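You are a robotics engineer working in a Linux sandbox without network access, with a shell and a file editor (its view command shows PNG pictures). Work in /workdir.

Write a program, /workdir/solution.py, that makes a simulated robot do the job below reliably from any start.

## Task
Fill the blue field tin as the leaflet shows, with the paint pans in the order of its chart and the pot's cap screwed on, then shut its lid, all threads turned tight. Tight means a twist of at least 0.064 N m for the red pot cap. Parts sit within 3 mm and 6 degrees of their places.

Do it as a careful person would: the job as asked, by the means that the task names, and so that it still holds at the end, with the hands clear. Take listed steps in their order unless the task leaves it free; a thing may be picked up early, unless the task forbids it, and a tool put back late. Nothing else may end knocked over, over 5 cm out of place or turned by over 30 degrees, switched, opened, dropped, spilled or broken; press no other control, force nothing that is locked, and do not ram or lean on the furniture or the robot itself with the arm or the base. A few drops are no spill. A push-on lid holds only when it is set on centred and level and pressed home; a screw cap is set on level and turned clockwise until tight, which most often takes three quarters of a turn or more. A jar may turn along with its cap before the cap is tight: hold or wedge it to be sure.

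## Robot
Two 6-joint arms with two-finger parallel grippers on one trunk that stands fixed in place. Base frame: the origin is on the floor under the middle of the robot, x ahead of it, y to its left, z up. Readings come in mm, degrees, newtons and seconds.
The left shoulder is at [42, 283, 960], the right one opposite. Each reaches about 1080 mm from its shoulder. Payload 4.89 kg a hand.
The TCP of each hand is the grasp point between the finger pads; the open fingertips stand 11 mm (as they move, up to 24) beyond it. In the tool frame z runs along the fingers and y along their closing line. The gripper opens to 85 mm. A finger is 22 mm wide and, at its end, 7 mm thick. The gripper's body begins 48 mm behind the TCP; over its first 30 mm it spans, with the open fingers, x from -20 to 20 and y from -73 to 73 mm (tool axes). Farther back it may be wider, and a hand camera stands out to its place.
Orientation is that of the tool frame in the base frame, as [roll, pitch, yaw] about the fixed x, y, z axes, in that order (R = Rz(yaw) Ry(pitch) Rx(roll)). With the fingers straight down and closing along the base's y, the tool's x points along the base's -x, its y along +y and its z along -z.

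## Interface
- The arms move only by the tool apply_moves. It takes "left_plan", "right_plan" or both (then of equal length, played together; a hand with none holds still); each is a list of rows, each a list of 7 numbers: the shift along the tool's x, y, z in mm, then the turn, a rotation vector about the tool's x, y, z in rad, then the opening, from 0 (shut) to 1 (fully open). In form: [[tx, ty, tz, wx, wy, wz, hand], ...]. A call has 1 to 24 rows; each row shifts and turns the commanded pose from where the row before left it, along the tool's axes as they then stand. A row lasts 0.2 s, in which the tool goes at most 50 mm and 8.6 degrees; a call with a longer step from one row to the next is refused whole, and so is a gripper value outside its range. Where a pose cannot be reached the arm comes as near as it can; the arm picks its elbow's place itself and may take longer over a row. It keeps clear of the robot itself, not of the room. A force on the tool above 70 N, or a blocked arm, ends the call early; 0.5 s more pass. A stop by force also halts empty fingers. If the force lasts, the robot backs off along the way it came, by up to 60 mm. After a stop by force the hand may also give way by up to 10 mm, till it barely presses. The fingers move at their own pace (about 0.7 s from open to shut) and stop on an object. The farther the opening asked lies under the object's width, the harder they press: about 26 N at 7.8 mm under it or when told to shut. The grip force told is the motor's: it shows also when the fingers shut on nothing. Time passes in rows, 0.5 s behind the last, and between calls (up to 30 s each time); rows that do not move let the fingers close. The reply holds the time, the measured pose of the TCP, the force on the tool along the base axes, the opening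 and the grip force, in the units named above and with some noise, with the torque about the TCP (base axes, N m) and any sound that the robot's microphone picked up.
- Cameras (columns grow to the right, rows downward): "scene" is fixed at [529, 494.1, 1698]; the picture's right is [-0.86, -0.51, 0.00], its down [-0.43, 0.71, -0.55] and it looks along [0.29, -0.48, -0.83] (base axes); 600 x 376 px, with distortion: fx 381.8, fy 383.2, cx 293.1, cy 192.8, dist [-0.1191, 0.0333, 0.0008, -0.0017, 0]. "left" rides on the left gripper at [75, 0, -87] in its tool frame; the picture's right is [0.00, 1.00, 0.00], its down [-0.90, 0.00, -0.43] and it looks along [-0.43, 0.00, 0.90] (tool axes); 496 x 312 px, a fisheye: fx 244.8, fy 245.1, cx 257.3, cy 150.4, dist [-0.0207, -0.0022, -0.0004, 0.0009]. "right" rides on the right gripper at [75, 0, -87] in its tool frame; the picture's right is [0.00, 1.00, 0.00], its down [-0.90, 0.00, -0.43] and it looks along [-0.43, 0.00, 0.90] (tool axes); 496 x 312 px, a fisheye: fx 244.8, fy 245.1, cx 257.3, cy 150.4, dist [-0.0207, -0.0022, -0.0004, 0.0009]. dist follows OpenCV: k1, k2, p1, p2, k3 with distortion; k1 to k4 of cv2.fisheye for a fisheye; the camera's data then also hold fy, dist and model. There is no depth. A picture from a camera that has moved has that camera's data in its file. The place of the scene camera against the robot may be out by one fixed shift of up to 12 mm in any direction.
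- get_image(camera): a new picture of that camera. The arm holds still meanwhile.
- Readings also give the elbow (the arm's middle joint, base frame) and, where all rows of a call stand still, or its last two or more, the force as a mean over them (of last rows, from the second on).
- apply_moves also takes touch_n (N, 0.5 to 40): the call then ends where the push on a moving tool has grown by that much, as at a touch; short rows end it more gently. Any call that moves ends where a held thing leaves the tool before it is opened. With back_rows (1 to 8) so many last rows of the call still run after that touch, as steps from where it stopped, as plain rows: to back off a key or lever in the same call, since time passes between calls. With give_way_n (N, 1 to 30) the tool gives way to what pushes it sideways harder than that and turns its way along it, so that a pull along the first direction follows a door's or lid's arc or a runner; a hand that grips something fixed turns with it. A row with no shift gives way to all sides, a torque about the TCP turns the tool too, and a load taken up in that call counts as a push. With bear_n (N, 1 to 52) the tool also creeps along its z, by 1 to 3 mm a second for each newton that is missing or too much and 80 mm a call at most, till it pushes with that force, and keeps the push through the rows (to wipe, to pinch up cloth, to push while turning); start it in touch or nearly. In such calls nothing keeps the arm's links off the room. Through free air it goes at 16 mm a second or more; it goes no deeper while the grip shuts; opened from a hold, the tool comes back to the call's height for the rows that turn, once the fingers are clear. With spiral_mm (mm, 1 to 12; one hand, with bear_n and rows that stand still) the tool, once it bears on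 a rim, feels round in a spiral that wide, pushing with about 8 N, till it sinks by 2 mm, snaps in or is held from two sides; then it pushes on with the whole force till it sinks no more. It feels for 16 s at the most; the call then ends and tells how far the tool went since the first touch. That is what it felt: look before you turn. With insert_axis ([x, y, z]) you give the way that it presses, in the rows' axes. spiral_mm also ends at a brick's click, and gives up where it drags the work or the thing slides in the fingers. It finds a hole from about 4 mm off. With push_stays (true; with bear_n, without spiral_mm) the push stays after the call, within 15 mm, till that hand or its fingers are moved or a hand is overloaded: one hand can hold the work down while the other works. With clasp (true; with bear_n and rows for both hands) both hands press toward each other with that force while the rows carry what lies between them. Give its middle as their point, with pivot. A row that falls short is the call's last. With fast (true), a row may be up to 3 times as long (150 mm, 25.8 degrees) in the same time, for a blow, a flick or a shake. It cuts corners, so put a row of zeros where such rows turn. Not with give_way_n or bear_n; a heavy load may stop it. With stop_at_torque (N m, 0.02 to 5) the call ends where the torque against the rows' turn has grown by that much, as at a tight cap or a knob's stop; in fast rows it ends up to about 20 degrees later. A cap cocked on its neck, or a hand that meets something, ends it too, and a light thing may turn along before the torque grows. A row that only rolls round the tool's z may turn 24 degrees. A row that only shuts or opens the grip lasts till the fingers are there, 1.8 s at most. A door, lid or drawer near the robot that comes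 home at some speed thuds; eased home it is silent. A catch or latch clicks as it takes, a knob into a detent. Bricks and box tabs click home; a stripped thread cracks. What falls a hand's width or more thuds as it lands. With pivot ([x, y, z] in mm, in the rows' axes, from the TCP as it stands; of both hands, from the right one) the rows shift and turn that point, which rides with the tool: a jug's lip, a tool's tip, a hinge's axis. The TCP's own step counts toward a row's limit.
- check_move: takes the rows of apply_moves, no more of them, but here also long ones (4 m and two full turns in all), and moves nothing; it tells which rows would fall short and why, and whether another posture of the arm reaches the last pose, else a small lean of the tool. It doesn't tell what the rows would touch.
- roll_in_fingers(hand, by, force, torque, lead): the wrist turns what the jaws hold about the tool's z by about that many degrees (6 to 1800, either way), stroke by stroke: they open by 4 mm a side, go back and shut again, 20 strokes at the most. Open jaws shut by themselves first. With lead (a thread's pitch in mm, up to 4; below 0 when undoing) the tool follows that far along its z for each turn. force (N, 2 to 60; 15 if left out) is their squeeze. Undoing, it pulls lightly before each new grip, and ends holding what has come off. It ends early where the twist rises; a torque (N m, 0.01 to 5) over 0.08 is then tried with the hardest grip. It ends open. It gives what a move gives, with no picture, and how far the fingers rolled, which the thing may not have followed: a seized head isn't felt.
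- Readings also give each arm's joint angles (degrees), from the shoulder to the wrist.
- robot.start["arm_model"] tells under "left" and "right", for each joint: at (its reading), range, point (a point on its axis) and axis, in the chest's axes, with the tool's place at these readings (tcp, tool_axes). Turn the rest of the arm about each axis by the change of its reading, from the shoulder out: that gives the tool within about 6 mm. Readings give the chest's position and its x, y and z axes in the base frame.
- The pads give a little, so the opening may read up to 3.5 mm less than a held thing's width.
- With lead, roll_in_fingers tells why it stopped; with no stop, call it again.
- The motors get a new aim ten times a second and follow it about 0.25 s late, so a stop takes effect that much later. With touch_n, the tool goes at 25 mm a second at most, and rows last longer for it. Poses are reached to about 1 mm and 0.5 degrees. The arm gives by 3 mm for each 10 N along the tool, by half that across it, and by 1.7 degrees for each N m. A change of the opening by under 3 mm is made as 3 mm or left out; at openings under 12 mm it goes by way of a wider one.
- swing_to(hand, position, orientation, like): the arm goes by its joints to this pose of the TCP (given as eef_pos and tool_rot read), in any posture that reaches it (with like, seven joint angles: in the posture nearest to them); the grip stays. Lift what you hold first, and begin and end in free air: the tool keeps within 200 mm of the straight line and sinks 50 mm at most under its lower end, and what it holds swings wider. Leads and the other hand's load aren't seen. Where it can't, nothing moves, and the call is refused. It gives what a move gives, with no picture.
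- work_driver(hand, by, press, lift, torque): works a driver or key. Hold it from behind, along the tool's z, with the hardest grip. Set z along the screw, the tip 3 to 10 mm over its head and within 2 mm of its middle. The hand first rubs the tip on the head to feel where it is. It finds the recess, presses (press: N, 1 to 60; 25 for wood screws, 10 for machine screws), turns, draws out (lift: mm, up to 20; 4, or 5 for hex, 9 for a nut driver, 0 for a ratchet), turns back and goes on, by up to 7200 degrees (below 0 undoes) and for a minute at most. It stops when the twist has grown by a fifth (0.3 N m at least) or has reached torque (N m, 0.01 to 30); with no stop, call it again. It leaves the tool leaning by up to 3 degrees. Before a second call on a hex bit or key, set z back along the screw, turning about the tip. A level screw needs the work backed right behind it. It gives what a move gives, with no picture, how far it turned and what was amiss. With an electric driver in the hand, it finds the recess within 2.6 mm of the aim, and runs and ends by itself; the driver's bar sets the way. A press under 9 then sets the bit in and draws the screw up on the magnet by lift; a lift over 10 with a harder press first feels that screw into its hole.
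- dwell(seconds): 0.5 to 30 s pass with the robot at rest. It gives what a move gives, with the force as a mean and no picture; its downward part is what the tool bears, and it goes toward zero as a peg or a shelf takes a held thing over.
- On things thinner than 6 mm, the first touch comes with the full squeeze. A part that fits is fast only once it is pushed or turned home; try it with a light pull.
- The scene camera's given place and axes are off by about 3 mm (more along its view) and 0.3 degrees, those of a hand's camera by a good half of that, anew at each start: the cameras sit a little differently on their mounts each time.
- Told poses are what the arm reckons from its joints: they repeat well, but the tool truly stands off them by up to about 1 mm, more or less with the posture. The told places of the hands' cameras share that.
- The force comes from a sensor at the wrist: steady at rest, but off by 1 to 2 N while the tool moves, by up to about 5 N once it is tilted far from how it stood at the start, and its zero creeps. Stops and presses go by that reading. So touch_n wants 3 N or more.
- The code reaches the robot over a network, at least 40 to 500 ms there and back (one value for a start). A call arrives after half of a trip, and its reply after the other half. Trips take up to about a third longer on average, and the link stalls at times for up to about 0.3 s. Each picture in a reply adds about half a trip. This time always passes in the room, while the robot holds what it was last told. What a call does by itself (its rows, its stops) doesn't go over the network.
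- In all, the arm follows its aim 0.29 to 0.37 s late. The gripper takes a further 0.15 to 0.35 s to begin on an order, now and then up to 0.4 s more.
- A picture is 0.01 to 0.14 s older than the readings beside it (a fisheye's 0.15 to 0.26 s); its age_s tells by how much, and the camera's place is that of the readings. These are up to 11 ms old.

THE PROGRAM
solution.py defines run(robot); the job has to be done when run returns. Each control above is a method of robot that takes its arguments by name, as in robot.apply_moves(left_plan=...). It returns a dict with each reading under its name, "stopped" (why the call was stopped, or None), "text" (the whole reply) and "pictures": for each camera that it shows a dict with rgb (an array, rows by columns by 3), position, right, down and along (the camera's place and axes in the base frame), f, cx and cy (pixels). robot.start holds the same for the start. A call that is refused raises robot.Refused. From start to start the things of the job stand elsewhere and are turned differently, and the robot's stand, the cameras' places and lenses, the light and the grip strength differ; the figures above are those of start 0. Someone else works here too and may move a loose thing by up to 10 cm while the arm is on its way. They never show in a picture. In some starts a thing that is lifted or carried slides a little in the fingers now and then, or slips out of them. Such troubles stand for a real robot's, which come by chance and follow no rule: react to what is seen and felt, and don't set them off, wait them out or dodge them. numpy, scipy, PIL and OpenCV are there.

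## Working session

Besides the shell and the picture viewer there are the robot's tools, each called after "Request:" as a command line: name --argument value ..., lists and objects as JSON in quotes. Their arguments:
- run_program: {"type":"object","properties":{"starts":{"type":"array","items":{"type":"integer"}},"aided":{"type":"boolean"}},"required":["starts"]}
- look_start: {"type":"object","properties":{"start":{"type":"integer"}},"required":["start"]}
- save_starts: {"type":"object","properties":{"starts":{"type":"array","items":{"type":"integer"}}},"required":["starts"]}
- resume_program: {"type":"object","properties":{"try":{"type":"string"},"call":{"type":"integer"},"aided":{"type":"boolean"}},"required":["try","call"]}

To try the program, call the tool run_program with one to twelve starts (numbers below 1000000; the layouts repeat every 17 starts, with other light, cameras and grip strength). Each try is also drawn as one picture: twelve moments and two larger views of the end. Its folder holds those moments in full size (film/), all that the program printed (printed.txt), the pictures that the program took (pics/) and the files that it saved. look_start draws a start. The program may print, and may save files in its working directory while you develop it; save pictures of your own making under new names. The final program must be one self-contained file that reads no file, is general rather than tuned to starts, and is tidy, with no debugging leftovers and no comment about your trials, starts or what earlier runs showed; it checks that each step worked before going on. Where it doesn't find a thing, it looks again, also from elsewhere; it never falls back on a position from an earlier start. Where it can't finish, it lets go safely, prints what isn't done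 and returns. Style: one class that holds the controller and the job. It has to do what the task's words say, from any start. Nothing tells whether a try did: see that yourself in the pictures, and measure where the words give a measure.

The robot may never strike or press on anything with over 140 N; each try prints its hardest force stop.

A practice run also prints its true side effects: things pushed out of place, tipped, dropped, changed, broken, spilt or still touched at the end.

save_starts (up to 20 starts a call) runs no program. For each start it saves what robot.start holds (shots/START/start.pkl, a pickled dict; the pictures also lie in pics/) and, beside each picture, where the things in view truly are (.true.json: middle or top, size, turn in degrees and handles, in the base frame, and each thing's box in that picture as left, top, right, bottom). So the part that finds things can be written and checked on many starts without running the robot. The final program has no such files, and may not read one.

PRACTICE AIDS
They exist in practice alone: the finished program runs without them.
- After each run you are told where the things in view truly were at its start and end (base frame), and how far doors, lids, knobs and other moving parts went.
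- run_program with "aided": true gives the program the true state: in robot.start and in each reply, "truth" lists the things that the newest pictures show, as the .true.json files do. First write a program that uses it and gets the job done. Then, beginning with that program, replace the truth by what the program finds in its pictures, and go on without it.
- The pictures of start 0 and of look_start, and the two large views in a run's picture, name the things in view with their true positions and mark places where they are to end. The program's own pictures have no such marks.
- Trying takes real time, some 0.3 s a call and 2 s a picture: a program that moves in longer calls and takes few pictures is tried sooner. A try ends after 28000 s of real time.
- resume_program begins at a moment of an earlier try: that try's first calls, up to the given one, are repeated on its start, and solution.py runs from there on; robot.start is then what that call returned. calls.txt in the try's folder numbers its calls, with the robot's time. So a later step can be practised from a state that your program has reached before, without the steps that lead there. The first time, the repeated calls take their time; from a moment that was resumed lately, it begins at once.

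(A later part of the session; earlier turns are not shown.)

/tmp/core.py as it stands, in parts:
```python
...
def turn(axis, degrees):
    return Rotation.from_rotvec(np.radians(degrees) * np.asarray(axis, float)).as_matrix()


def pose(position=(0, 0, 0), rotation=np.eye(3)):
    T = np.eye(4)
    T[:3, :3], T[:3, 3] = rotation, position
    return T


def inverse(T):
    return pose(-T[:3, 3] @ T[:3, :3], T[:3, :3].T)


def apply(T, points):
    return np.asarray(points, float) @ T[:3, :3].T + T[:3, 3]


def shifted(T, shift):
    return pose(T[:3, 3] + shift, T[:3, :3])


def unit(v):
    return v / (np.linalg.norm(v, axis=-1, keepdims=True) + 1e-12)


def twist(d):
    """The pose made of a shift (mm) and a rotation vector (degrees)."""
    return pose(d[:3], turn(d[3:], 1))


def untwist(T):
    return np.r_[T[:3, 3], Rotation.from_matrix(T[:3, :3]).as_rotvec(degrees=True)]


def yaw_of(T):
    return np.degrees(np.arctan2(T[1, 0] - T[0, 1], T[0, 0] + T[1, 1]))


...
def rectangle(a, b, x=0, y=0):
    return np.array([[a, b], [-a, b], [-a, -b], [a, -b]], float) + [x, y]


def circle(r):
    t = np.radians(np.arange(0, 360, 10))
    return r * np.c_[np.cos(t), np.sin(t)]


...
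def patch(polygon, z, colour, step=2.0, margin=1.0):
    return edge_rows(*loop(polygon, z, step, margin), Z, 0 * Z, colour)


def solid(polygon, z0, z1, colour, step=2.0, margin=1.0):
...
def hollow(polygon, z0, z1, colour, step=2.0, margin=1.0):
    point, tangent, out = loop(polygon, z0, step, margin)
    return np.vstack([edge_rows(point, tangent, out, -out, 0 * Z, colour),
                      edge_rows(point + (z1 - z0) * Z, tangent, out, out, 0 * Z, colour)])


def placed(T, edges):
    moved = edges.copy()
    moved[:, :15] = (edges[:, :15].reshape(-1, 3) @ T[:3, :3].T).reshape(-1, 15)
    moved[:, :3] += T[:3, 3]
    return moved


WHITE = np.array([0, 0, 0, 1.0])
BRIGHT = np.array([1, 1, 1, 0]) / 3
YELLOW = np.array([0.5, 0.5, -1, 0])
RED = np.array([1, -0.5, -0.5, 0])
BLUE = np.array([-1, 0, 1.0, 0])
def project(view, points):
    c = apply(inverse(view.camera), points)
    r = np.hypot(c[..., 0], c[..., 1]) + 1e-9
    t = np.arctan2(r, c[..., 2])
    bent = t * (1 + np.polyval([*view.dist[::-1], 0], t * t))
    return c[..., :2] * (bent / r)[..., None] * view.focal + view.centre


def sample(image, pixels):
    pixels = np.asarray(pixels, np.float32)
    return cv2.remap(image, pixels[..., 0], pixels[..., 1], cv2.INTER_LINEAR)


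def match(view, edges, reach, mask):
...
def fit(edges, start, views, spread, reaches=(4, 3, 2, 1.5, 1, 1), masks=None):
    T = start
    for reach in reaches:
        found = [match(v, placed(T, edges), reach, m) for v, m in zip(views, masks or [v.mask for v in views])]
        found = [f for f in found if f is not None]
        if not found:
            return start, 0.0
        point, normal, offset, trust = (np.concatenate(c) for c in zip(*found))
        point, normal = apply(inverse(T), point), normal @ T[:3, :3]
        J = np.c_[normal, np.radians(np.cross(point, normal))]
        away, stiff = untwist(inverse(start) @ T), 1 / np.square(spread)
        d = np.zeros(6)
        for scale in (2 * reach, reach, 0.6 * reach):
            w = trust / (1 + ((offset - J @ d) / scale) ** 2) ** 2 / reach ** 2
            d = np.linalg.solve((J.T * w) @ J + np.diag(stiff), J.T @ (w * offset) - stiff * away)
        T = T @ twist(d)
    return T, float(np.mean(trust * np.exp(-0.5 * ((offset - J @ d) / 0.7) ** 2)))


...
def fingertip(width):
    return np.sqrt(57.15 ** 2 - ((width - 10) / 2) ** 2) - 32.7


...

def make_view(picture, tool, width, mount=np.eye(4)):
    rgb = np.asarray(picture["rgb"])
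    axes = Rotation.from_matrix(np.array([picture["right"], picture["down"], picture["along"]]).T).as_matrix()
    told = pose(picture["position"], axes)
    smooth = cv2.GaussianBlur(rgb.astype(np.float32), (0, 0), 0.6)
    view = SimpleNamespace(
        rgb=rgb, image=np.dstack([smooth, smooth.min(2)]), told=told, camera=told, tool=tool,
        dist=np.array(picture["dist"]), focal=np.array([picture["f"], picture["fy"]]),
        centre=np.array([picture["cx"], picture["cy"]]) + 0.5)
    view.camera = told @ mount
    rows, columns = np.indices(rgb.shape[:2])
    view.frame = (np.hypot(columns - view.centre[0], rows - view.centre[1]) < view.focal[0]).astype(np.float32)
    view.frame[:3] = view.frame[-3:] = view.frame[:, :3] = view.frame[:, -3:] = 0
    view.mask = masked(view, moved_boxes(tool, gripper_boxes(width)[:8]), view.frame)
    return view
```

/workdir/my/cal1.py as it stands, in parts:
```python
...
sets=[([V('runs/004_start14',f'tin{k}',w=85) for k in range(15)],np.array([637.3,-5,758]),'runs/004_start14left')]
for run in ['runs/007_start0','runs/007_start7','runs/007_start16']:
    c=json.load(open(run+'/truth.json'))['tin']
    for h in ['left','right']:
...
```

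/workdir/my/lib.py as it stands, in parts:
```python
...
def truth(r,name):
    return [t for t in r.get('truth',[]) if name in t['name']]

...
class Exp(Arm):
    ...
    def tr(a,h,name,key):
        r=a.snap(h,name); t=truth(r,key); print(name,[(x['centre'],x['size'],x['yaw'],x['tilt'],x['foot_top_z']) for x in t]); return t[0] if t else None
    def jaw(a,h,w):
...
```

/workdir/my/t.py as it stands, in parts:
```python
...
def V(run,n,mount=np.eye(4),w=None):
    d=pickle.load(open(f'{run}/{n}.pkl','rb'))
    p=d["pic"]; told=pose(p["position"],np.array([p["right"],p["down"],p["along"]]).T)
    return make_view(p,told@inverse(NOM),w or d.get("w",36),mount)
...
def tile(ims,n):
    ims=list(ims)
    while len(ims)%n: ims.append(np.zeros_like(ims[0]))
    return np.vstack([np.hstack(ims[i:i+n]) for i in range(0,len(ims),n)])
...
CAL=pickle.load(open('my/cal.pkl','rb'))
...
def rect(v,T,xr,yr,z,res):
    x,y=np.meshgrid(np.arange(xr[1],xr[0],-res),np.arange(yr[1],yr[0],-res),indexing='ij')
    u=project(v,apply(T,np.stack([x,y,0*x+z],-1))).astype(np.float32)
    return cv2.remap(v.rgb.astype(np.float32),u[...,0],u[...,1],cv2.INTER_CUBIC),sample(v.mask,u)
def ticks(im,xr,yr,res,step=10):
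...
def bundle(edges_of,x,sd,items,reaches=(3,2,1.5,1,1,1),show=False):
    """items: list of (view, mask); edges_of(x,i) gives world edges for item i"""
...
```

View /workdir/my/a.png

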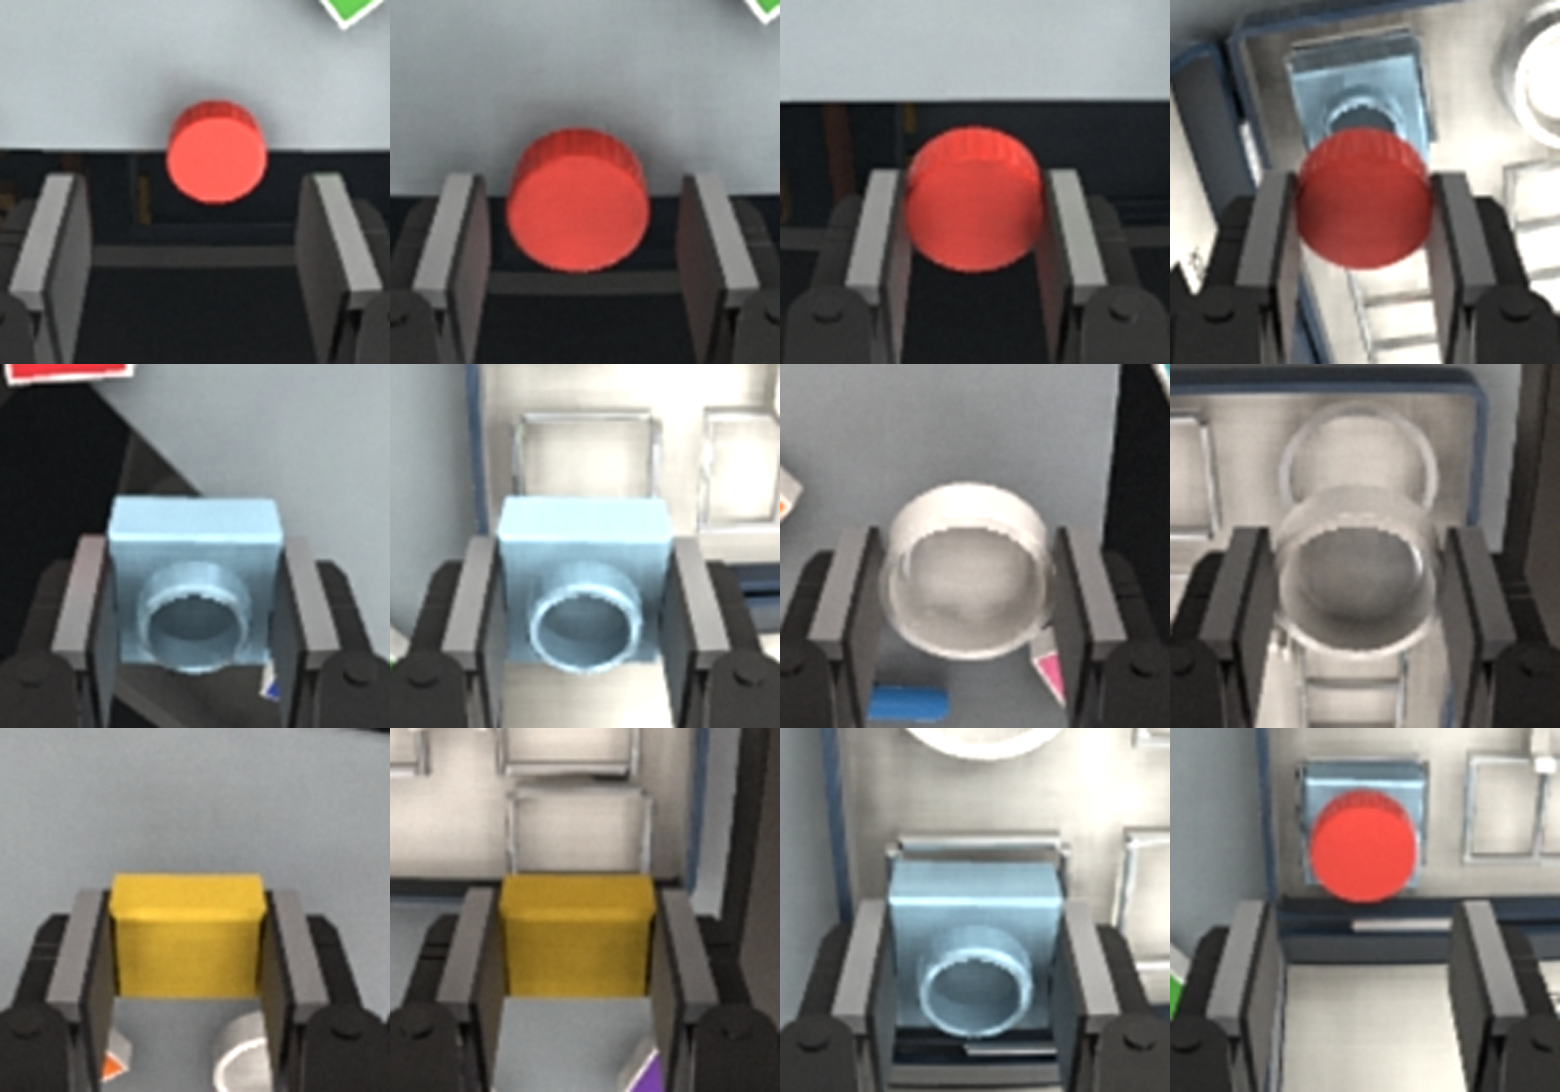

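```bash
cd /workdir; cat > my/cal2.py <<'E'
import sys,glob,os; sys.path.insert(0,'my')
from t import *
def scaled(E,sx,sy,z=None):
    E=E.copy(); E[:,0]*=sx; E[:,1]*=sy
    if z is not None: E[:,2]=E[:,2]*z
    return E
def taper(E,h,r0,r1,r):
    E=E.copy(); k=(r0+(r1-r0)*E[:,2]/h)/r; E[:,:2]*=k[:,None]; return E
PP=patch(rectangle(13.8,8.3),13,-WHITE); PS=solid(rectangle(15,9.5),0,13,WHITE)
SS=solid(rectangle(16,11),0,16,YELLOW,2,2); DS=solid(circle(18),0,14,WHITE); DI=patch(circle(16),14,-WHITE)
OS=solid(rectangle(16,16),0,16,BLUE,2,2); ON=patch(circle(9),24,-BRIGHT); CS=solid(circle(14),0,12,RED)
def lift(E,dz): E=E.copy(); E[:,2]+=dz; return E
shapes={
 'pan':([13.8,8.3,0,15,9.5,13],lambda q:np.vstack([lift(scaled(PP,q[0]/13.8,q[1]/8.3),q[2]),lift(scaled(PS,q[3]/15,q[4]/9.5,q[5]/13),13-q[5])])),
 'sponge':([16,11,16],lambda q:scaled(SS,q[0]/16,q[1]/11,q[2]/16)),
 'dish':([18,18,14,16,0],lambda q:np.vstack([scaled(taper(DS,14,q[0],q[1],18),1,1,q[2]/14),lift(scaled(DI,q[3]/16,q[3]/16),q[2]-14+q[4])])),
 'pot':([16,16,9,24],lambda q:np.vstack([scaled(OS,q[0]/16,q[0]/16,q[1]/16),lift(scaled(ON,q[2]/9,q[2]/9),q[3]-24)])),
}
data={k:[] for k in shapes}
for run in ['runs/007_start0','runs/007_start7','runs/007_start16']:
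    J=json.load(open(run+'/truth.json')); T=J['T']
    for h,sg in(('left',1),('right',-1)):
        Tt,M=CAL[run+h]; vs=[V(run,os.path.basename(f)[:-4],M) for f in glob.glob(run+'/obj_*.pkl') if pickle.load(open(f,'rb'))['h']==h]
        for n,t in T.items():
            kind=[k for k in shapes if k in n]
            if not kind or (t['centre'][1]-J['tin'][1])*sg<0 or t['tilt'] or (kind[0]=='pot' and '7' in run[-1]): continue
            kind=kind[0]; c=np.array(t['centre'],float); c[2]=t['foot_top_z'][0]; c+=Tt[:3,3]-[J['tin'][0]-.7,J['tin'][1],758]
            q,f=shapes[kind]; near=[v for v in vs if np.linalg.norm((v.camera[:3,3]-c)[:2])<150]
            T0=pose(c,turn(Z,t['yaw']+90)); T1,s=fit(f(q),T0,near,[3,3,3,.01,.01,5],(3,2,1,1))
            print(run[-7:],n[:8],len(near),untwist(inverse(T0)@T1)[[0,1,2,5]],round(s,2))
            data[kind].append((T1,near))
for kind,(q,f) in shapes.items():
    D=data[kind][:12]; items=[(v,None) for T,vs in D for v in vs]; own=[i for i,(T,vs) in enumerate(D) for v in vs]; n=len(q)
    def edges(x,i):
        j=own[i]; y=x[n+4*j:n+4*j+4]; return placed(D[j][0]@twist(np.r_[y[:3],0,0,y[3]]),f(x[:n]))
    x,sd,m=bundle(edges,np.r_[q,np.zeros(4*len(D))],np.r_[[2]*n,[2]*(4*len(D))],items,(1.5,1,1))
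    print(kind,x[:n],sd[:n],round(m,2),x[n+2::4])
E
time python my/cal2.py
```

```text
_start0 pink pai 5 [-0.17  0.01  0.93  0.19] 0.83
_start0 purple p 5 [ 0.2  -0.26  1.69  0.67] 0.86
_start0 teal pai 3 [ 0.2   0.03  0.35 -0.24] 0.86
_start0 beige pa 3 [-0.27  0.14  0.56  0.24] 0.78
_start0 black pa 9 [ 0.15 -0.18  1.35  0.56] 0.77
_start0 little m 3 [-0.89 -0.28  0.7  -0.89] 0.67
_start0 yellow p 2 [-0.02  0.61  1.93 -0.3 ] 0.82
_start0 red pain 7 [-0.6  -0.36  0.98 -0.18] 0.73
_start0 blue pai 8 [-0.33  0.45  0.27  0.81] 0.74
_start0 green pa 4 [0.36 0.01 1.45 0.55] 0.75
_start0 grey pai 8 [ 0.41  0.18  0.73 -0.28] 0.76
_start0 square w 3 [ 0.37  0.05 -0.6   0.66] 0.7
_start7 orange p 8 [-0.82  0.52  0.27  0.45] 0.64
_start7 pink pai 9 [ 0.05  0.75  0.42 -0.27] 0.66
_start7 purple p 10 [ 0.58 -0.93 -0.5   0.08] 0.72
_start7 teal pai 7 [0.51 0.4  0.38 0.66] 0.74
_start7 beige pa 6 [-0.18 -0.78  0.19 -1.16] 0.59
_start7 black pa 1 [-0.61 -0.15  0.54  0.19] 0.87
_start7 small wi 9 [ 2.09 -0.32 -1.93  0.88] 0.7
_start7 little m 3 [-1.02  1.21 -0.47  0.15] 0.71
_start7 yellow p 6 [0.72 0.15 1.   0.51] 0.66
_start7 red pain 6 [0.81 0.24 1.55 0.35] 0.68
_start7 blue pai 7 [-0.16 -0.34  1.04  0.28] 0.67
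_start7 green pa 8 [-0.12 -0.29  1.17  0.05] 0.75
_start7 brown pa 5 [ 0.88 -0.05  1.28 -0.39] 0.58
start16 orange p 2 [-0.46 -1.37 -1.08  0.39] 0.78
start16 pink pai 4 [ 0.26  0.13  0.94 -0.18] 0.79
start16 purple p 4 [-0.36  0.49 -0.72  0.74] 0.65
start16 beige pa 10 [-0.23 -0.17  0.19  0.39] 0.62
start16 black pa 7 [ 0.01 -0.43 -0.4   0.55] 0.67
start16 little m 5 [-0.72  0.13  0.15  0.96] 0.58
start16 yellow p 6 [-0.3  -0.28  0.27  0.14] 0.79
start16 green pa 10 [-0.06 -0.1   0.29 -0.07] 0.71
start16 brown pa 9 [-0.26  0.42  1.5  -0.04] 0.76
start16 grey pai 5 [ 0.35  0.35  0.55 -0.14] 0.77
start16 square w 3 [-0.59 -1.59 -1.88 -0.42] 0.58
start16 red pot  5 [0. 0. 0. 0.] 0.0
pan [13.75  8.22 -0.79 15.12  9.61 12.26] [0.03 0.02 0.08 0.03 0.03 0.13] 0.31 [0.04 0.06 0.22 0.12 0.16 0.34 0.19 0.4  0.22 0.27 0.27 0.39]
sponge [16.29 11.2  13.6 ] [0.11 0.08 0.45] 0.32 [1.66]
dish [17.98 18.19 13.1  15.26  0.06] [0.09 0.09 0.37 0.05 0.26] 0.28 [0.45 1.71 1.06]
pot [16.2  14.82  8.73 23.44] [0.09 0.51 0.07 0.42] 0.4 [0.75 0.64 0.  ]
real	0m3.466s
user	0m3.327s
sys	0m0.432s
```

```bash
cd /workdir; python - <<'E'
import sys; sys.path.insert(0,'my')
from t import *
T,M=CAL['runs/004_start14left']
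ims=[]
for n in ['tin5','tin14','tin15']:
    v=V('runs/004_start14',n,M,85); B=T@pose([114.5,240,0])
    im,m=rect(v,B,(-20,20),(-100,100),11.5,.125); ims.append(ticks(im*1.5,(-20,20),(-100,100),.125))
cv2.imwrite('my/a.png',tile(ims,1))
E
grep -i "brush" runs/010_start14/printed.txt | cut -c1-250 | head; python - <<'E'
import json,glob,itertools,numpy as np
for s in range(17):
    T={}
    for c in ['scene','left','right']:
        for t in json.load(open(f'/workdir/shots/{s}/pics/000_{c}.true.json'))['things']: T[t['name']]=t
    P={k:np.array(v['centre'][:2]) for k,v in T.items() if 'tin' not in k and 'brush' not in k}
    d=sorted((round(np.linalg.norm(P[a]-P[b])),a[:6],b[:6]) for a,b in itertools.combinations(P,2))
    print(s,d[:3],[ (k,v['centre']) for k,v in T.items() if 'cap' in k])
E
```

```text
brush_a []
brush_b []
brush_c []
brush_d []
brush_e []
brush_f []
brush_g []
0 [(56, 'red pa', 'grey p'), (59, 'pink p', 'teal p'), (64, 'brown ', 'grey p')] []
1 [(45, 'brown ', 'grey p'), (46, 'red pa', 'green '), (47, 'pink p', 'beige ')] []
2 [(48, 'red pa', 'square'), (48, 'yellow', 'blue p'), (60, 'pink p', 'purple')] []
3 [(54, 'orange', 'small '), (59, 'teal p', 'beige '), (72, 'orange', 'teal p')] []
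4 [(54, 'orange', 'teal p'), (56, 'teal p', 'small '), (58, 'red pa', 'brown ')] []
5 [(49, 'pink p', 'purple'), (51, 'purple', 'teal p'), (54, 'red pa', 'square')] []
6 [(53, 'yellow', 'grey p'), (56, 'blue p', 'square'), (59, 'blue p', 'green ')] []
7 [(44, 'orange', 'beige '), (49, 'orange', 'pink p'), (53, 'purple', 'teal p')] []
8 [(50, 'purple', 'beige '), (50, 'purple', 'teal p'), (62, 'red pa', 'square')] []
9 [(46, 'pink p', 'small '), (57, 'pink p', 'beige '), (61, 'brown ', 'grey p')] []
10 [(49, 'purple', 'small '), (56, 'beige ', 'black '), (63, 'green ', 'grey p')] []
11 [(45, 'orange', 'black '), (51, 'pink p', 'beige '), (51, 'pink p', 'teal p')] []
12 [(49, 'beige ', 'small '), (52, 'teal p', 'little'), (54, 'purple', 'small ')] []
13 [(45, 'purple', 'teal p'), (48, 'purple', 'small '), (51, 'orange', 'pink p')] []
14 [(52, 'red pa', 'square'), (57, 'beige ', 'black '), (57, 'brown ', 'grey p')] []
15 [(48, 'orange', 'small '), (51, 'pink p', 'small '), (58, 'black ', 'little')] []
16 [(54, 'beige ', 'small '), (54, 'orange', 'pink p'), (55, 'purple', 'black ')] []
```

View /workdir/my/a.png

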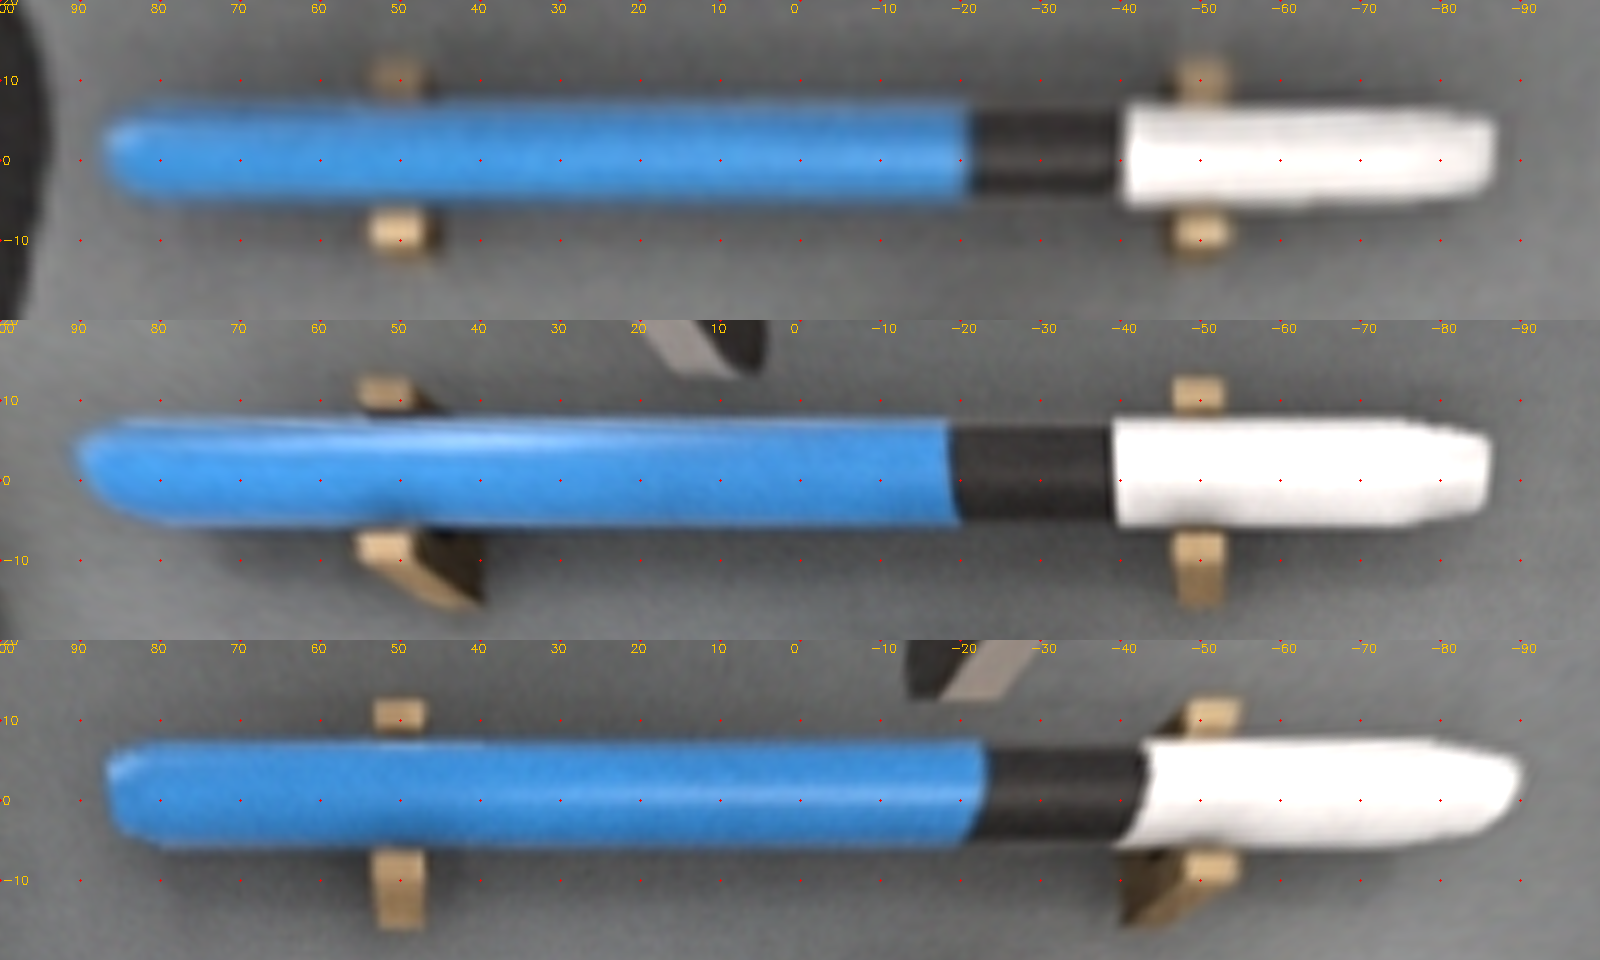

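```bash
cd /workdir; python - <<'E'
import pickle
for s in range(17):
    r=pickle.load(open(f'shots/{s}/start.pkl','rb'))
    print(s,r['left_eef_pos'],r['left_tool_rot'],r['right_eef_pos'],r['right_tool_rot'],r['chest position'],r['arm_model']['right']['point'][0], r['left_grip_width'])
print(r.keys())
E
cat >> src/core.py <<'E'


def gap(A, B):
    """A lower bound of the distance between two sets of boxes; below 0 where they overlap."""
    d = B[None, :, :3] - A[:, None, :3]
    Ra, Rb = A[:, 3:12].reshape(-1, 3, 3), B[:, 3:12].reshape(-1, 3, 3)
    C = np.abs(np.einsum("aik,bjk->abij", Ra, Rb))
    along_a = np.abs(np.einsum("aik,abk->abi", Ra, d)) - A[:, None, 12:] - np.einsum("abij,bj->abi", C, B[:, 12:])
    along_b = np.abs(np.einsum("bjk,abk->abj", Rb, d)) - B[None, :, 12:] - np.einsum("abij,ai->abj", C, A[:, 12:])
    return np.maximum(along_a.max(2), along_b.max(2)).min()


DOWN = np.diag([-1.0, 1.0, -1.0])


def downward(position, yaw=0.0):
    return pose(position, turn(Z, yaw) @ DOWN)


def lean_and_yaw(T):
    z = T[:3, 2]
    lean = unit(np.cross(-Z, z)) * np.degrees(np.arccos(np.clip(-z[2], -1, 1)))
    return lean, yaw_of(turn(lean, -1) @ T[:3, :3] @ DOWN)


def between(A, B, step, degrees=8.0):
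    (lean_a, yaw_a), (lean_b, yaw_b) = lean_and_yaw(A), lean_and_yaw(B)
    angle = np.linalg.norm(lean_b - lean_a) + abs(yaw_b - yaw_a)
    n = max(1, int(np.ceil(max(np.linalg.norm(B[:3, 3] - A[:3, 3]) / step, angle / degrees))))
    return [pose(A[:3, 3] + s * (B[:3, 3] - A[:3, 3]),
                 turn(lean_a + s * (lean_b - lean_a), 1) @ turn(Z, yaw_a + s * (yaw_b - yaw_a)) @ DOWN)
            for s in np.arange(1, n + 1) / n]


FLOOR, CELL_TOP, WALL_TOP = 4.0, 8.0, 13.5
HINGE = np.array([62.5, 0, 14.0])
LID_OPEN = 118.0


def lid_pose(degrees):
    return pose(HINGE, turn(Y, degrees))


SWATCHES = [(x, 12.25 + 22.6 * (2.5 - k), 19.75) for x in (-93.9, -39.6) for k in range(6)]


def tin_edges():
    outside = solid(rectangle(61.3, 116.2), 0.8, WALL_TOP, -WHITE, 5, 8)
    chart = np.vstack([patch(rectangle(16.1, 9.5, x, y), z, -WHITE, 9, 1) for x, y, z in SWATCHES])
    chart[:, 9:12] *= -1
    return np.vstack([hollow(rectangle(58.4, 113.5), FLOOR, WALL_TOP, WHITE, 5, 8), outside[outside[:, 0] < 60],
                      placed(lid_pose(LID_OPEN), chart)])


TIN_EDGES = tin_edges()


def from_above(view, T, xs, ys, z):
    """The picture laid onto a level plane of the frame T, and where that is valid."""
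    x, y = np.meshgrid(xs, ys, indexing="ij")
    pixels = project(view, apply(T, np.stack([x, y, np.full(x.shape, z)], -1)))
    return sample(view.image, pixels), sample(view.mask, pixels) > 0.99


def find_tin(view, height):
    eye = view.camera[:3, 3]
    xs, ys = eye[0] + np.arange(-100, 500, 2.0), eye[1] + np.arange(-450, 450, 2.0)
    image, valid = from_above(view, np.eye(4), xs, ys, height)
    white = ndimage.gaussian_filter(image[..., 3], 1) * valid
    best = None, 0.0
    for level in np.percentile(white[valid], 98) * np.array([0.5, 0.6, 0.7, 0.8, 0.9]):
        labels, count = ndimage.label(ndimage.binary_opening(white > level))
        for k in np.flatnonzero(np.bincount(labels.ravel())[1:] > 1500) + 1:
            (i, j), (a, b), angle = cv2.minAreaRect(np.argwhere(labels == k).astype(np.float32))
            if a > b:
                a, b, angle = b, a, angle + 90
            scale = 113 / b
            if not (0.7 < scale < 1.4 and 45 < a * scale < 70):
                continue
            middle = eye + scale * (np.array([xs[0] + 2 * i, ys[0] + 2 * j, height]) - eye)
            start = pose(middle - FLOOR * Z, turn(Z, (angle + 90) % 180 - 90))
            found = fit(TIN_EDGES, start, [view], [20, 20, 30, 0.01, 0.01, 10], (5, 4, 3, 2, 1.5, 1, 1))
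            best = max(best, found, key=lambda f: f[1])
    return best


def calibrate(views, tin, height_known):
    """Finds the tin's pose and how the hand camera truly sits, from several views by that camera."""
    x = np.zeros(10)
    stiff = 1 / np.square([9, 9, 0.01 if height_known else 9, 3, 2, 2, 3 if height_known else 0.01, 0.2, 0.2, 0.2])
    for reach in (5, 4, 3, 2, 1.5, 1, 1, None):
        T, error = shifted(tin, x[:3]) @ pose(rotation=turn(Z, x[3])), twist(x[4:])
        for view in views:
            view.camera = view.tool @ error @ inverse(view.tool) @ view.told
        if reach is None:
            return T, error, float(np.mean(trust * np.exp(-0.5 * (offset / 0.7) ** 2)))
        found = []
        for view in views:
            point, normal, offset, trust = match(view, placed(T, TIN_EDGES), reach, view.mask)
            in_tool = normal @ view.tool[:3, :3]
            found.append((np.c_[normal, np.radians(np.cross(point - T[:3, 3], normal)[:, 2]), -in_tool,
                                -np.radians(np.cross(apply(inverse(view.tool), point), in_tool))], offset, trust))
        J, offset, trust = (np.concatenate(c) for c in zip(*found))
        x = x + robust_step(J, offset, trust, reach, stiff, x)


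def robust_step(J, offset, trust, reach, stiff, away):
    d = np.zeros(len(stiff))
    for scale in (2 * reach, reach, 0.6 * reach):
        w = trust / (1 + ((offset - J @ d) / scale) ** 2) ** 2 / reach ** 2
        d = np.linalg.solve((J.T * w) @ J + np.diag(stiff), J.T @ (w * offset) - stiff * away)
    return d
E
python - <<'E'
import re
s=open('/workdir/src/core.py').read()
s=s.replace('''        away, stiff = untwist(inverse(start) @ T), 1 / np.square(spread)
        d = np.zeros(6)
        for scale in (2 * reach, reach, 0.6 * reach):
            w = trust / (1 + ((offset - J @ d) / scale) ** 2) ** 2 / reach ** 2
            d = np.linalg.solve((J.T * w) @ J + np.diag(stiff), J.T @ (w * offset) - stiff * away)
''','''        d = robust_step(J, offset, trust, reach, 1 / np.square(spread), untwist(inverse(start) @ T))
''')
s=s.replace('''def make_view(picture, tool, width, mount=np.eye(4)):
    rgb = np.asarray(picture["rgb"])
    axes = Rotation.from_matrix(np.array([picture["right"], picture["down"], picture["along"]]).T).as_matrix()
    told = pose(picture["position"], axes)
''','''def camera_pose(picture):
    axes = np.array([picture["right"], picture["down"], picture["along"]]).T
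    return pose(picture["position"], Rotation.from_matrix(axes).as_matrix())


def make_view(picture, tool, width, error=np.eye(4)):
    rgb = np.asarray(picture["rgb"])
    told = camera_pose(picture)
''').replace("view.camera = told @ mount","view.camera = tool @ error @ inverse(tool) @ told")
open('/workdir/src/core.py','w').write(s)
E
cat > src/job0.py <<'E'


HANDS = {"left": 1, "right": -1}


class Packer:
    def __init__(self, robot):
        self.robot = robot
        self.arms = {}
        for name, side in HANDS.items():
            shoulder = np.add(robot.start["chest position"], robot.start["arm_model"][name]["point"][0])
            self.arms[name] = SimpleNamespace(name=name, side=side, shoulder=shoulder, opening=85.0,
                                              error=np.eye(4), tin=None)
        self.read(robot.start)
        for arm in self.arms.values():
            arm.aim = arm.tool
            arm.mount = inverse(arm.tool) @ camera_pose(robot.start["pictures"][arm.name])

    def read(self, reply):
        self.reply = reply
        for name, arm in self.arms.items():
            rotation = Rotation.from_euler("xyz", reply[name + "_tool_rot"], degrees=True).as_matrix()
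            arm.tool, arm.width = pose(reply[name + "_eef_pos"], rotation), reply[name + "_grip_width"]

    def move(self, arm, *path, step=45.0, rest=0, **options):
        poses = [arm.aim]
        for target in path:
            poses += between(poses[-1], target, step)
        poses += [poses[-1]] * rest
        steps = [untwist(inverse(a) @ b) for a, b in zip(poses, poses[1:])]
        rows = [[*map(float, d[:3]), *map(float, np.radians(d[3:])), float(arm.opening) / 85] for d in steps]
        for k in range(0, len(rows), 24):
            self.read(self.robot.apply_moves(**{arm.name + "_plan": rows[k:k + 24]}, **options))
            if self.reply["stopped"] or "out of reach" in self.reply["text"]:
                arm.aim = arm.tool
                return False
        arm.aim = poses[-1]
        return True

    def look(self, arm):
        picture = self.robot.get_image(camera=arm.name)["pictures"][arm.name]
        arm.tool = camera_pose(picture) @ inverse(arm.mount)
        return make_view(picture, arm.tool, arm.width, arm.error)

    def reaches(self, arm, T):
        z = T[:3, 2]
        wrist = T[:3, 3] - 242 * z - arm.shoulder
        heading = np.arctan2(wrist[1], wrist[0]) + arm.side * np.arcsin(min(1, 133.9 / np.hypot(*wrist[:2])))
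        across = np.array([-np.sin(heading), np.cos(heading), 0])
        link = wrist - 99.7 * unit(np.cross(z, across))
        yaw = lean_and_yaw(T)[1]
        return (np.linalg.norm(np.cross(link, across)) < 808 and abs(yaw) < 170
                and abs(yaw - np.degrees(heading)) < 160)

    def in_reach(self, arm, T):
        for _ in range(40):
            if not self.reaches(arm, T):
                T = shifted(T, 8 * unit((arm.shoulder - T[:3, 3]) * [1, 1, 0]))
        return T

    def look_from(self, arm, T, opening=85.0):
        arm.opening = opening
        self.move(arm, self.in_reach(arm, T), rest=3)
        return self.look(arm)

    def start(self):
        for arm in self.arms.values():
            self.move(arm, downward([460, 420 * arm.side, 1040]))
        arm = self.arms["left"]
        tin, support = find_tin(self.look_from(arm, downward([640, 60, 1080])), 760)
        print("tin", untwist(tin), support)
        for arm in self.arms.values():
            views = [self.look_from(arm, tin @ downward([-20, 20 * arm.side, 180]))]
            for yaw in (0, 85, -85):
                views.append(self.look_from(arm, tin @ downward([-20, 10 * arm.side, 75], yaw), 38))
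            tin, error, support = calibrate(views, tin, False)
            print(arm.name, untwist(tin), untwist(error), support)
            spot = tin @ downward([-27, 0.8, FLOOR + fingertip(38)])
            self.move(arm, shifted(spot, 40 * Z), shifted(spot, 12 * Z), rest=2)
            touched = not self.move(arm, shifted(spot, -10 * Z), step=1.5, touch_n=4)
            tin[2, 3] = arm.tool[2, 3] - fingertip(arm.width) - FLOOR
            print(touched, arm.tool[:3, 3], arm.width, self.reply[arm.name + "_contact_force"])
            self.move(arm, shifted(spot, 150 * Z))
            arm.tin, arm.error, support = calibrate(views, tin, True)
            print(arm.name, untwist(arm.tin), untwist(arm.error), support)
            self.tag = "survey"
            for y in (205, 365):
                self.look_from(arm, arm.tin @ downward([45, y * arm.side, 175]))
            self.tag = "tin"
            self.move(arm, arm.tin @ downward([-90, 330 * arm.side, 230]))
E
cat > src/dev0.py <<'E'


import pickle, time
np.set_printoptions(precision=2, suppress=True, linewidth=200)
class Spy:
    def __init__(s, r): s.r = r; s.start = r.start; s.Refused = r.Refused; s.log = []; s.job = None
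    def __getattr__(s, n): return getattr(s.r, n)
    def get_image(s, camera):
        r = s.r.get_image(camera=camera)
        s.log.append(dict(pic=r['pictures'][camera], h=camera, w=s.job.arms[camera].width, truth=r.get('truth'), tag=s.job.tag))
        return r
def run(robot):
    t = time.time(); spy = Spy(robot); job = spy.job = Packer(spy); job.tag = 'tin'
    try: job.start()
    finally:
        pickle.dump(dict(log=spy.log, truth=robot.start.get('truth'), arms={k: vars(a) for k, a in job.arms.items()}), open('data.pkl', 'wb'))
        print('real', time.time() - t)
E
cat src/core.py src/job0.py src/dev0.py > solution.py; python - <<'E'
import sys,time; sys.path.insert(0,'my')
from t import *
for run in ['runs/007_start0','runs/007_start7','runs/007_start16']:
    t=time.time(); T,s=find_tin(V(run,'find'),760); print(untwist(T),s,time.time()-t)
    T,s=find_tin(V(run,'find'),720); print(untwist(T),s)
    for h in ['left','right']:
        r=calibrate([V(run,f'{h}_tin{k}') for k in range(3)],T,False); print('  ',untwist(r[0]),untwist(r[1]),r[2])
E
```

```text
0 [512.8, 225.9, 1034.3] [180.0, -0.1, 179.9] [400.6, -603.0, 1002.9] [-179.9, 0.0, -180.0] [0.0, 0.1, 959.9] [60.0, -420.0, 0.0] 85.2
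1 [625.2, 296.9, 1051.1] [-180.0, -0.1, 179.9] [635.9, -148.4, 1046.2] [180.0, 0.0, 180.0] [0.0, -0.2, 960.0] [60.0, -420.0, 0.0] 85.2
2 [655.9, 306.5, 997.0] [180.0, 0.0, 179.9] [527.6, -188.2, 1057.9] [179.9, 0.0, -180.0] [-0.1, 0.1, 960.0] [60.0, -420.0, 0.0] 85.2
3 [491.7, 343.8, 1093.1] [180.0, -0.2, -179.9] [615.3, -122.2, 1066.2] [180.0, 0.0, 180.0] [0.1, -0.0, 959.8] [60.0, -420.0, 0.0] 85.2
4 [484.4, 281.9, 1096.1] [-180.0, -0.1, -179.8] [614.3, -187.5, 1064.8] [-180.0, 0.0, -180.0] [0.2, 0.0, 960.1] [60.0, -420.0, 0.0] 85.2
5 [591.1, 392.0, 1056.4] [180.0, 0.0, -180.0] [556.9, -68.0, 1094.5] [179.9, 0.1, 179.9] [-0.1, 0.0, 960.2] [60.0, -420.0, 0.0] 85.1
6 [590.1, 257.6, 1077.4] [180.0, 0.0, -180.0] [530.7, -180.3, 1046.2] [-180.0, -0.1, 179.9] [0.2, 0.1, 960.1] [60.0, -420.0, 0.0] 85.1
7 [530.0, 181.8, 1033.6] [180.0, 0.0, -180.0] [654.2, -243.0, 1066.3] [-180.0, 0.0, 180.0] [-0.1, 0.2, 960.1] [60.0, -420.0, 0.0] 85.3
8 [559.7, 355.7, 1051.8] [-180.0, 0.0, -180.0] [650.6, -167.6, 1037.4] [-180.0, 0.1, 180.0] [-0.0, 0.1, 960.1] [60.0, -420.0, 0.0] 85.2
9 [631.8, 248.7, 1013.8] [-180.0, -0.1, -180.0] [514.0, -223.9, 1061.3] [-180.0, 0.0, 179.9] [-0.2, 0.1, 960.0] [60.0, -420.0, 0.0] 85.1
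10 [544.0, 135.5, 1039.2] [180.0, 0.0, -180.0] [709.3, -296.8, 1017.9] [180.0, 0.0, 180.0] [-0.0, 0.0, 960.0] [60.0, -420.0, 0.0] 85.2
11 [707.9, 331.7, 997.7] [180.0, 0.0, -180.0] [556.9, -212.3, 998.8] [180.0, 0.0, 180.0] [-0.1, 0.0, 960.1] [60.0, -420.0, 0.0] 85.2
12 [591.6, 453.7, 1093.2] [180.0, 0.0, -180.0] [546.7, -126.9, 1077.7] [179.9, 0.1, 179.9] [-0.0, -0.0, 960.0] [60.0, -420.0, 0.0] 85.1
13 [488.1, 275.7, 1098.2] [180.0, 0.0, -180.0] [663.5, -227.1, 1040.1] [180.0, 0.0, 180.0] [0.0, -0.1, 960.0] [60.0, -420.0, 0.0] 85.2
14 [692.8, 412.6, 1066.2] [180.0, 0.0, 180.0] [598.3, -143.9, 1039.6] [-180.0, 0.0, -180.0] [-0.0, 0.2, 960.0] [60.0, -420.0, 0.0] 85.2
15 [570.1, 305.5, 1050.9] [-180.0, 0.0, -180.0] [543.2, -137.7, 1080.6] [-180.0, 0.0, 180.0] [0.1, 0.0, 960.2] [60.0, -420.0, 0.0] 85.3
16 [519.0, 212.1, 1042.2] [-180.0, 0.0, -180.0] [708.0, -275.9, 1018.3] [180.0, 0.0, -180.0] [-0.0, 0.1, 959.8] [60.0, -420.0, 0.0] 85.1
dict_keys(['stopped', 'text', 'clock', 'left_eef_pos', 'left_tool_rot', 'left_contact_force', 'left_ft_torque', 'left_grip_width', 'left_grasp_force', 'left_joint angles', 'left_elbow', 'right_eef_pos', 'right_tool_rot', 'right_contact_force', 'right_ft_torque', 'right_grip_width', 'right_grasp_force', 'right_joint angles', 'right_elbow', 'chest position', 'chest axes', 'pictures', 'arm_model'])
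[786.13 -57.03 755.57  -0.     0.    -0.03] 0.8937217790463208 0.11932754516601562
[786.12 -57.03 755.58  -0.     0.    -0.03] 0.8936241489799753
   [786.54 -56.16 757.54  -0.     0.     0.08] [-0.14  0.67  0.    0.09 -0.11  0.  ] 0.8682817724629496
   [787.51 -55.57 762.8   -0.     0.     0.07] [-0.42  0.08  0.    0.    0.   -0.  ] 0.873030690642269
[ 785.81 -107.49  754.38   -0.      0.     -0.04] 0.9200550041274851 0.10735821723937988
[ 785.84 -107.52  754.35   -0.      0.     -0.03] 0.9201782746884193
   [ 785.71 -105.07  755.88   -0.      0.     -0.04] [ 0.09 -0.13  0.    0.26 -0.19 -0.01] 0.7895819715501714
   [ 786.28 -105.48  756.34   -0.      0.      0.04] [-0.3   0.9   0.   -0.03 -0.13  0.  ] 0.8725356847332219
[ 683.   -108.03  757.14    0.     -0.     -0.11] 0.9075791476627634 0.10376596450805664
[ 682.99 -108.04  757.16    0.     -0.     -0.12] 0.9076538992193293
   [ 686.12 -104.98  757.83    0.     -0.     -0.09] [-1.34  1.81 -0.    0.29 -0.43  0.01] 0.8321978422081611
   [ 686.91 -105.32  757.92    0.     -0.      0.02] [-0.73  1.62 -0.    0.04 -0.25  0.01] 0.8675774236049616
```

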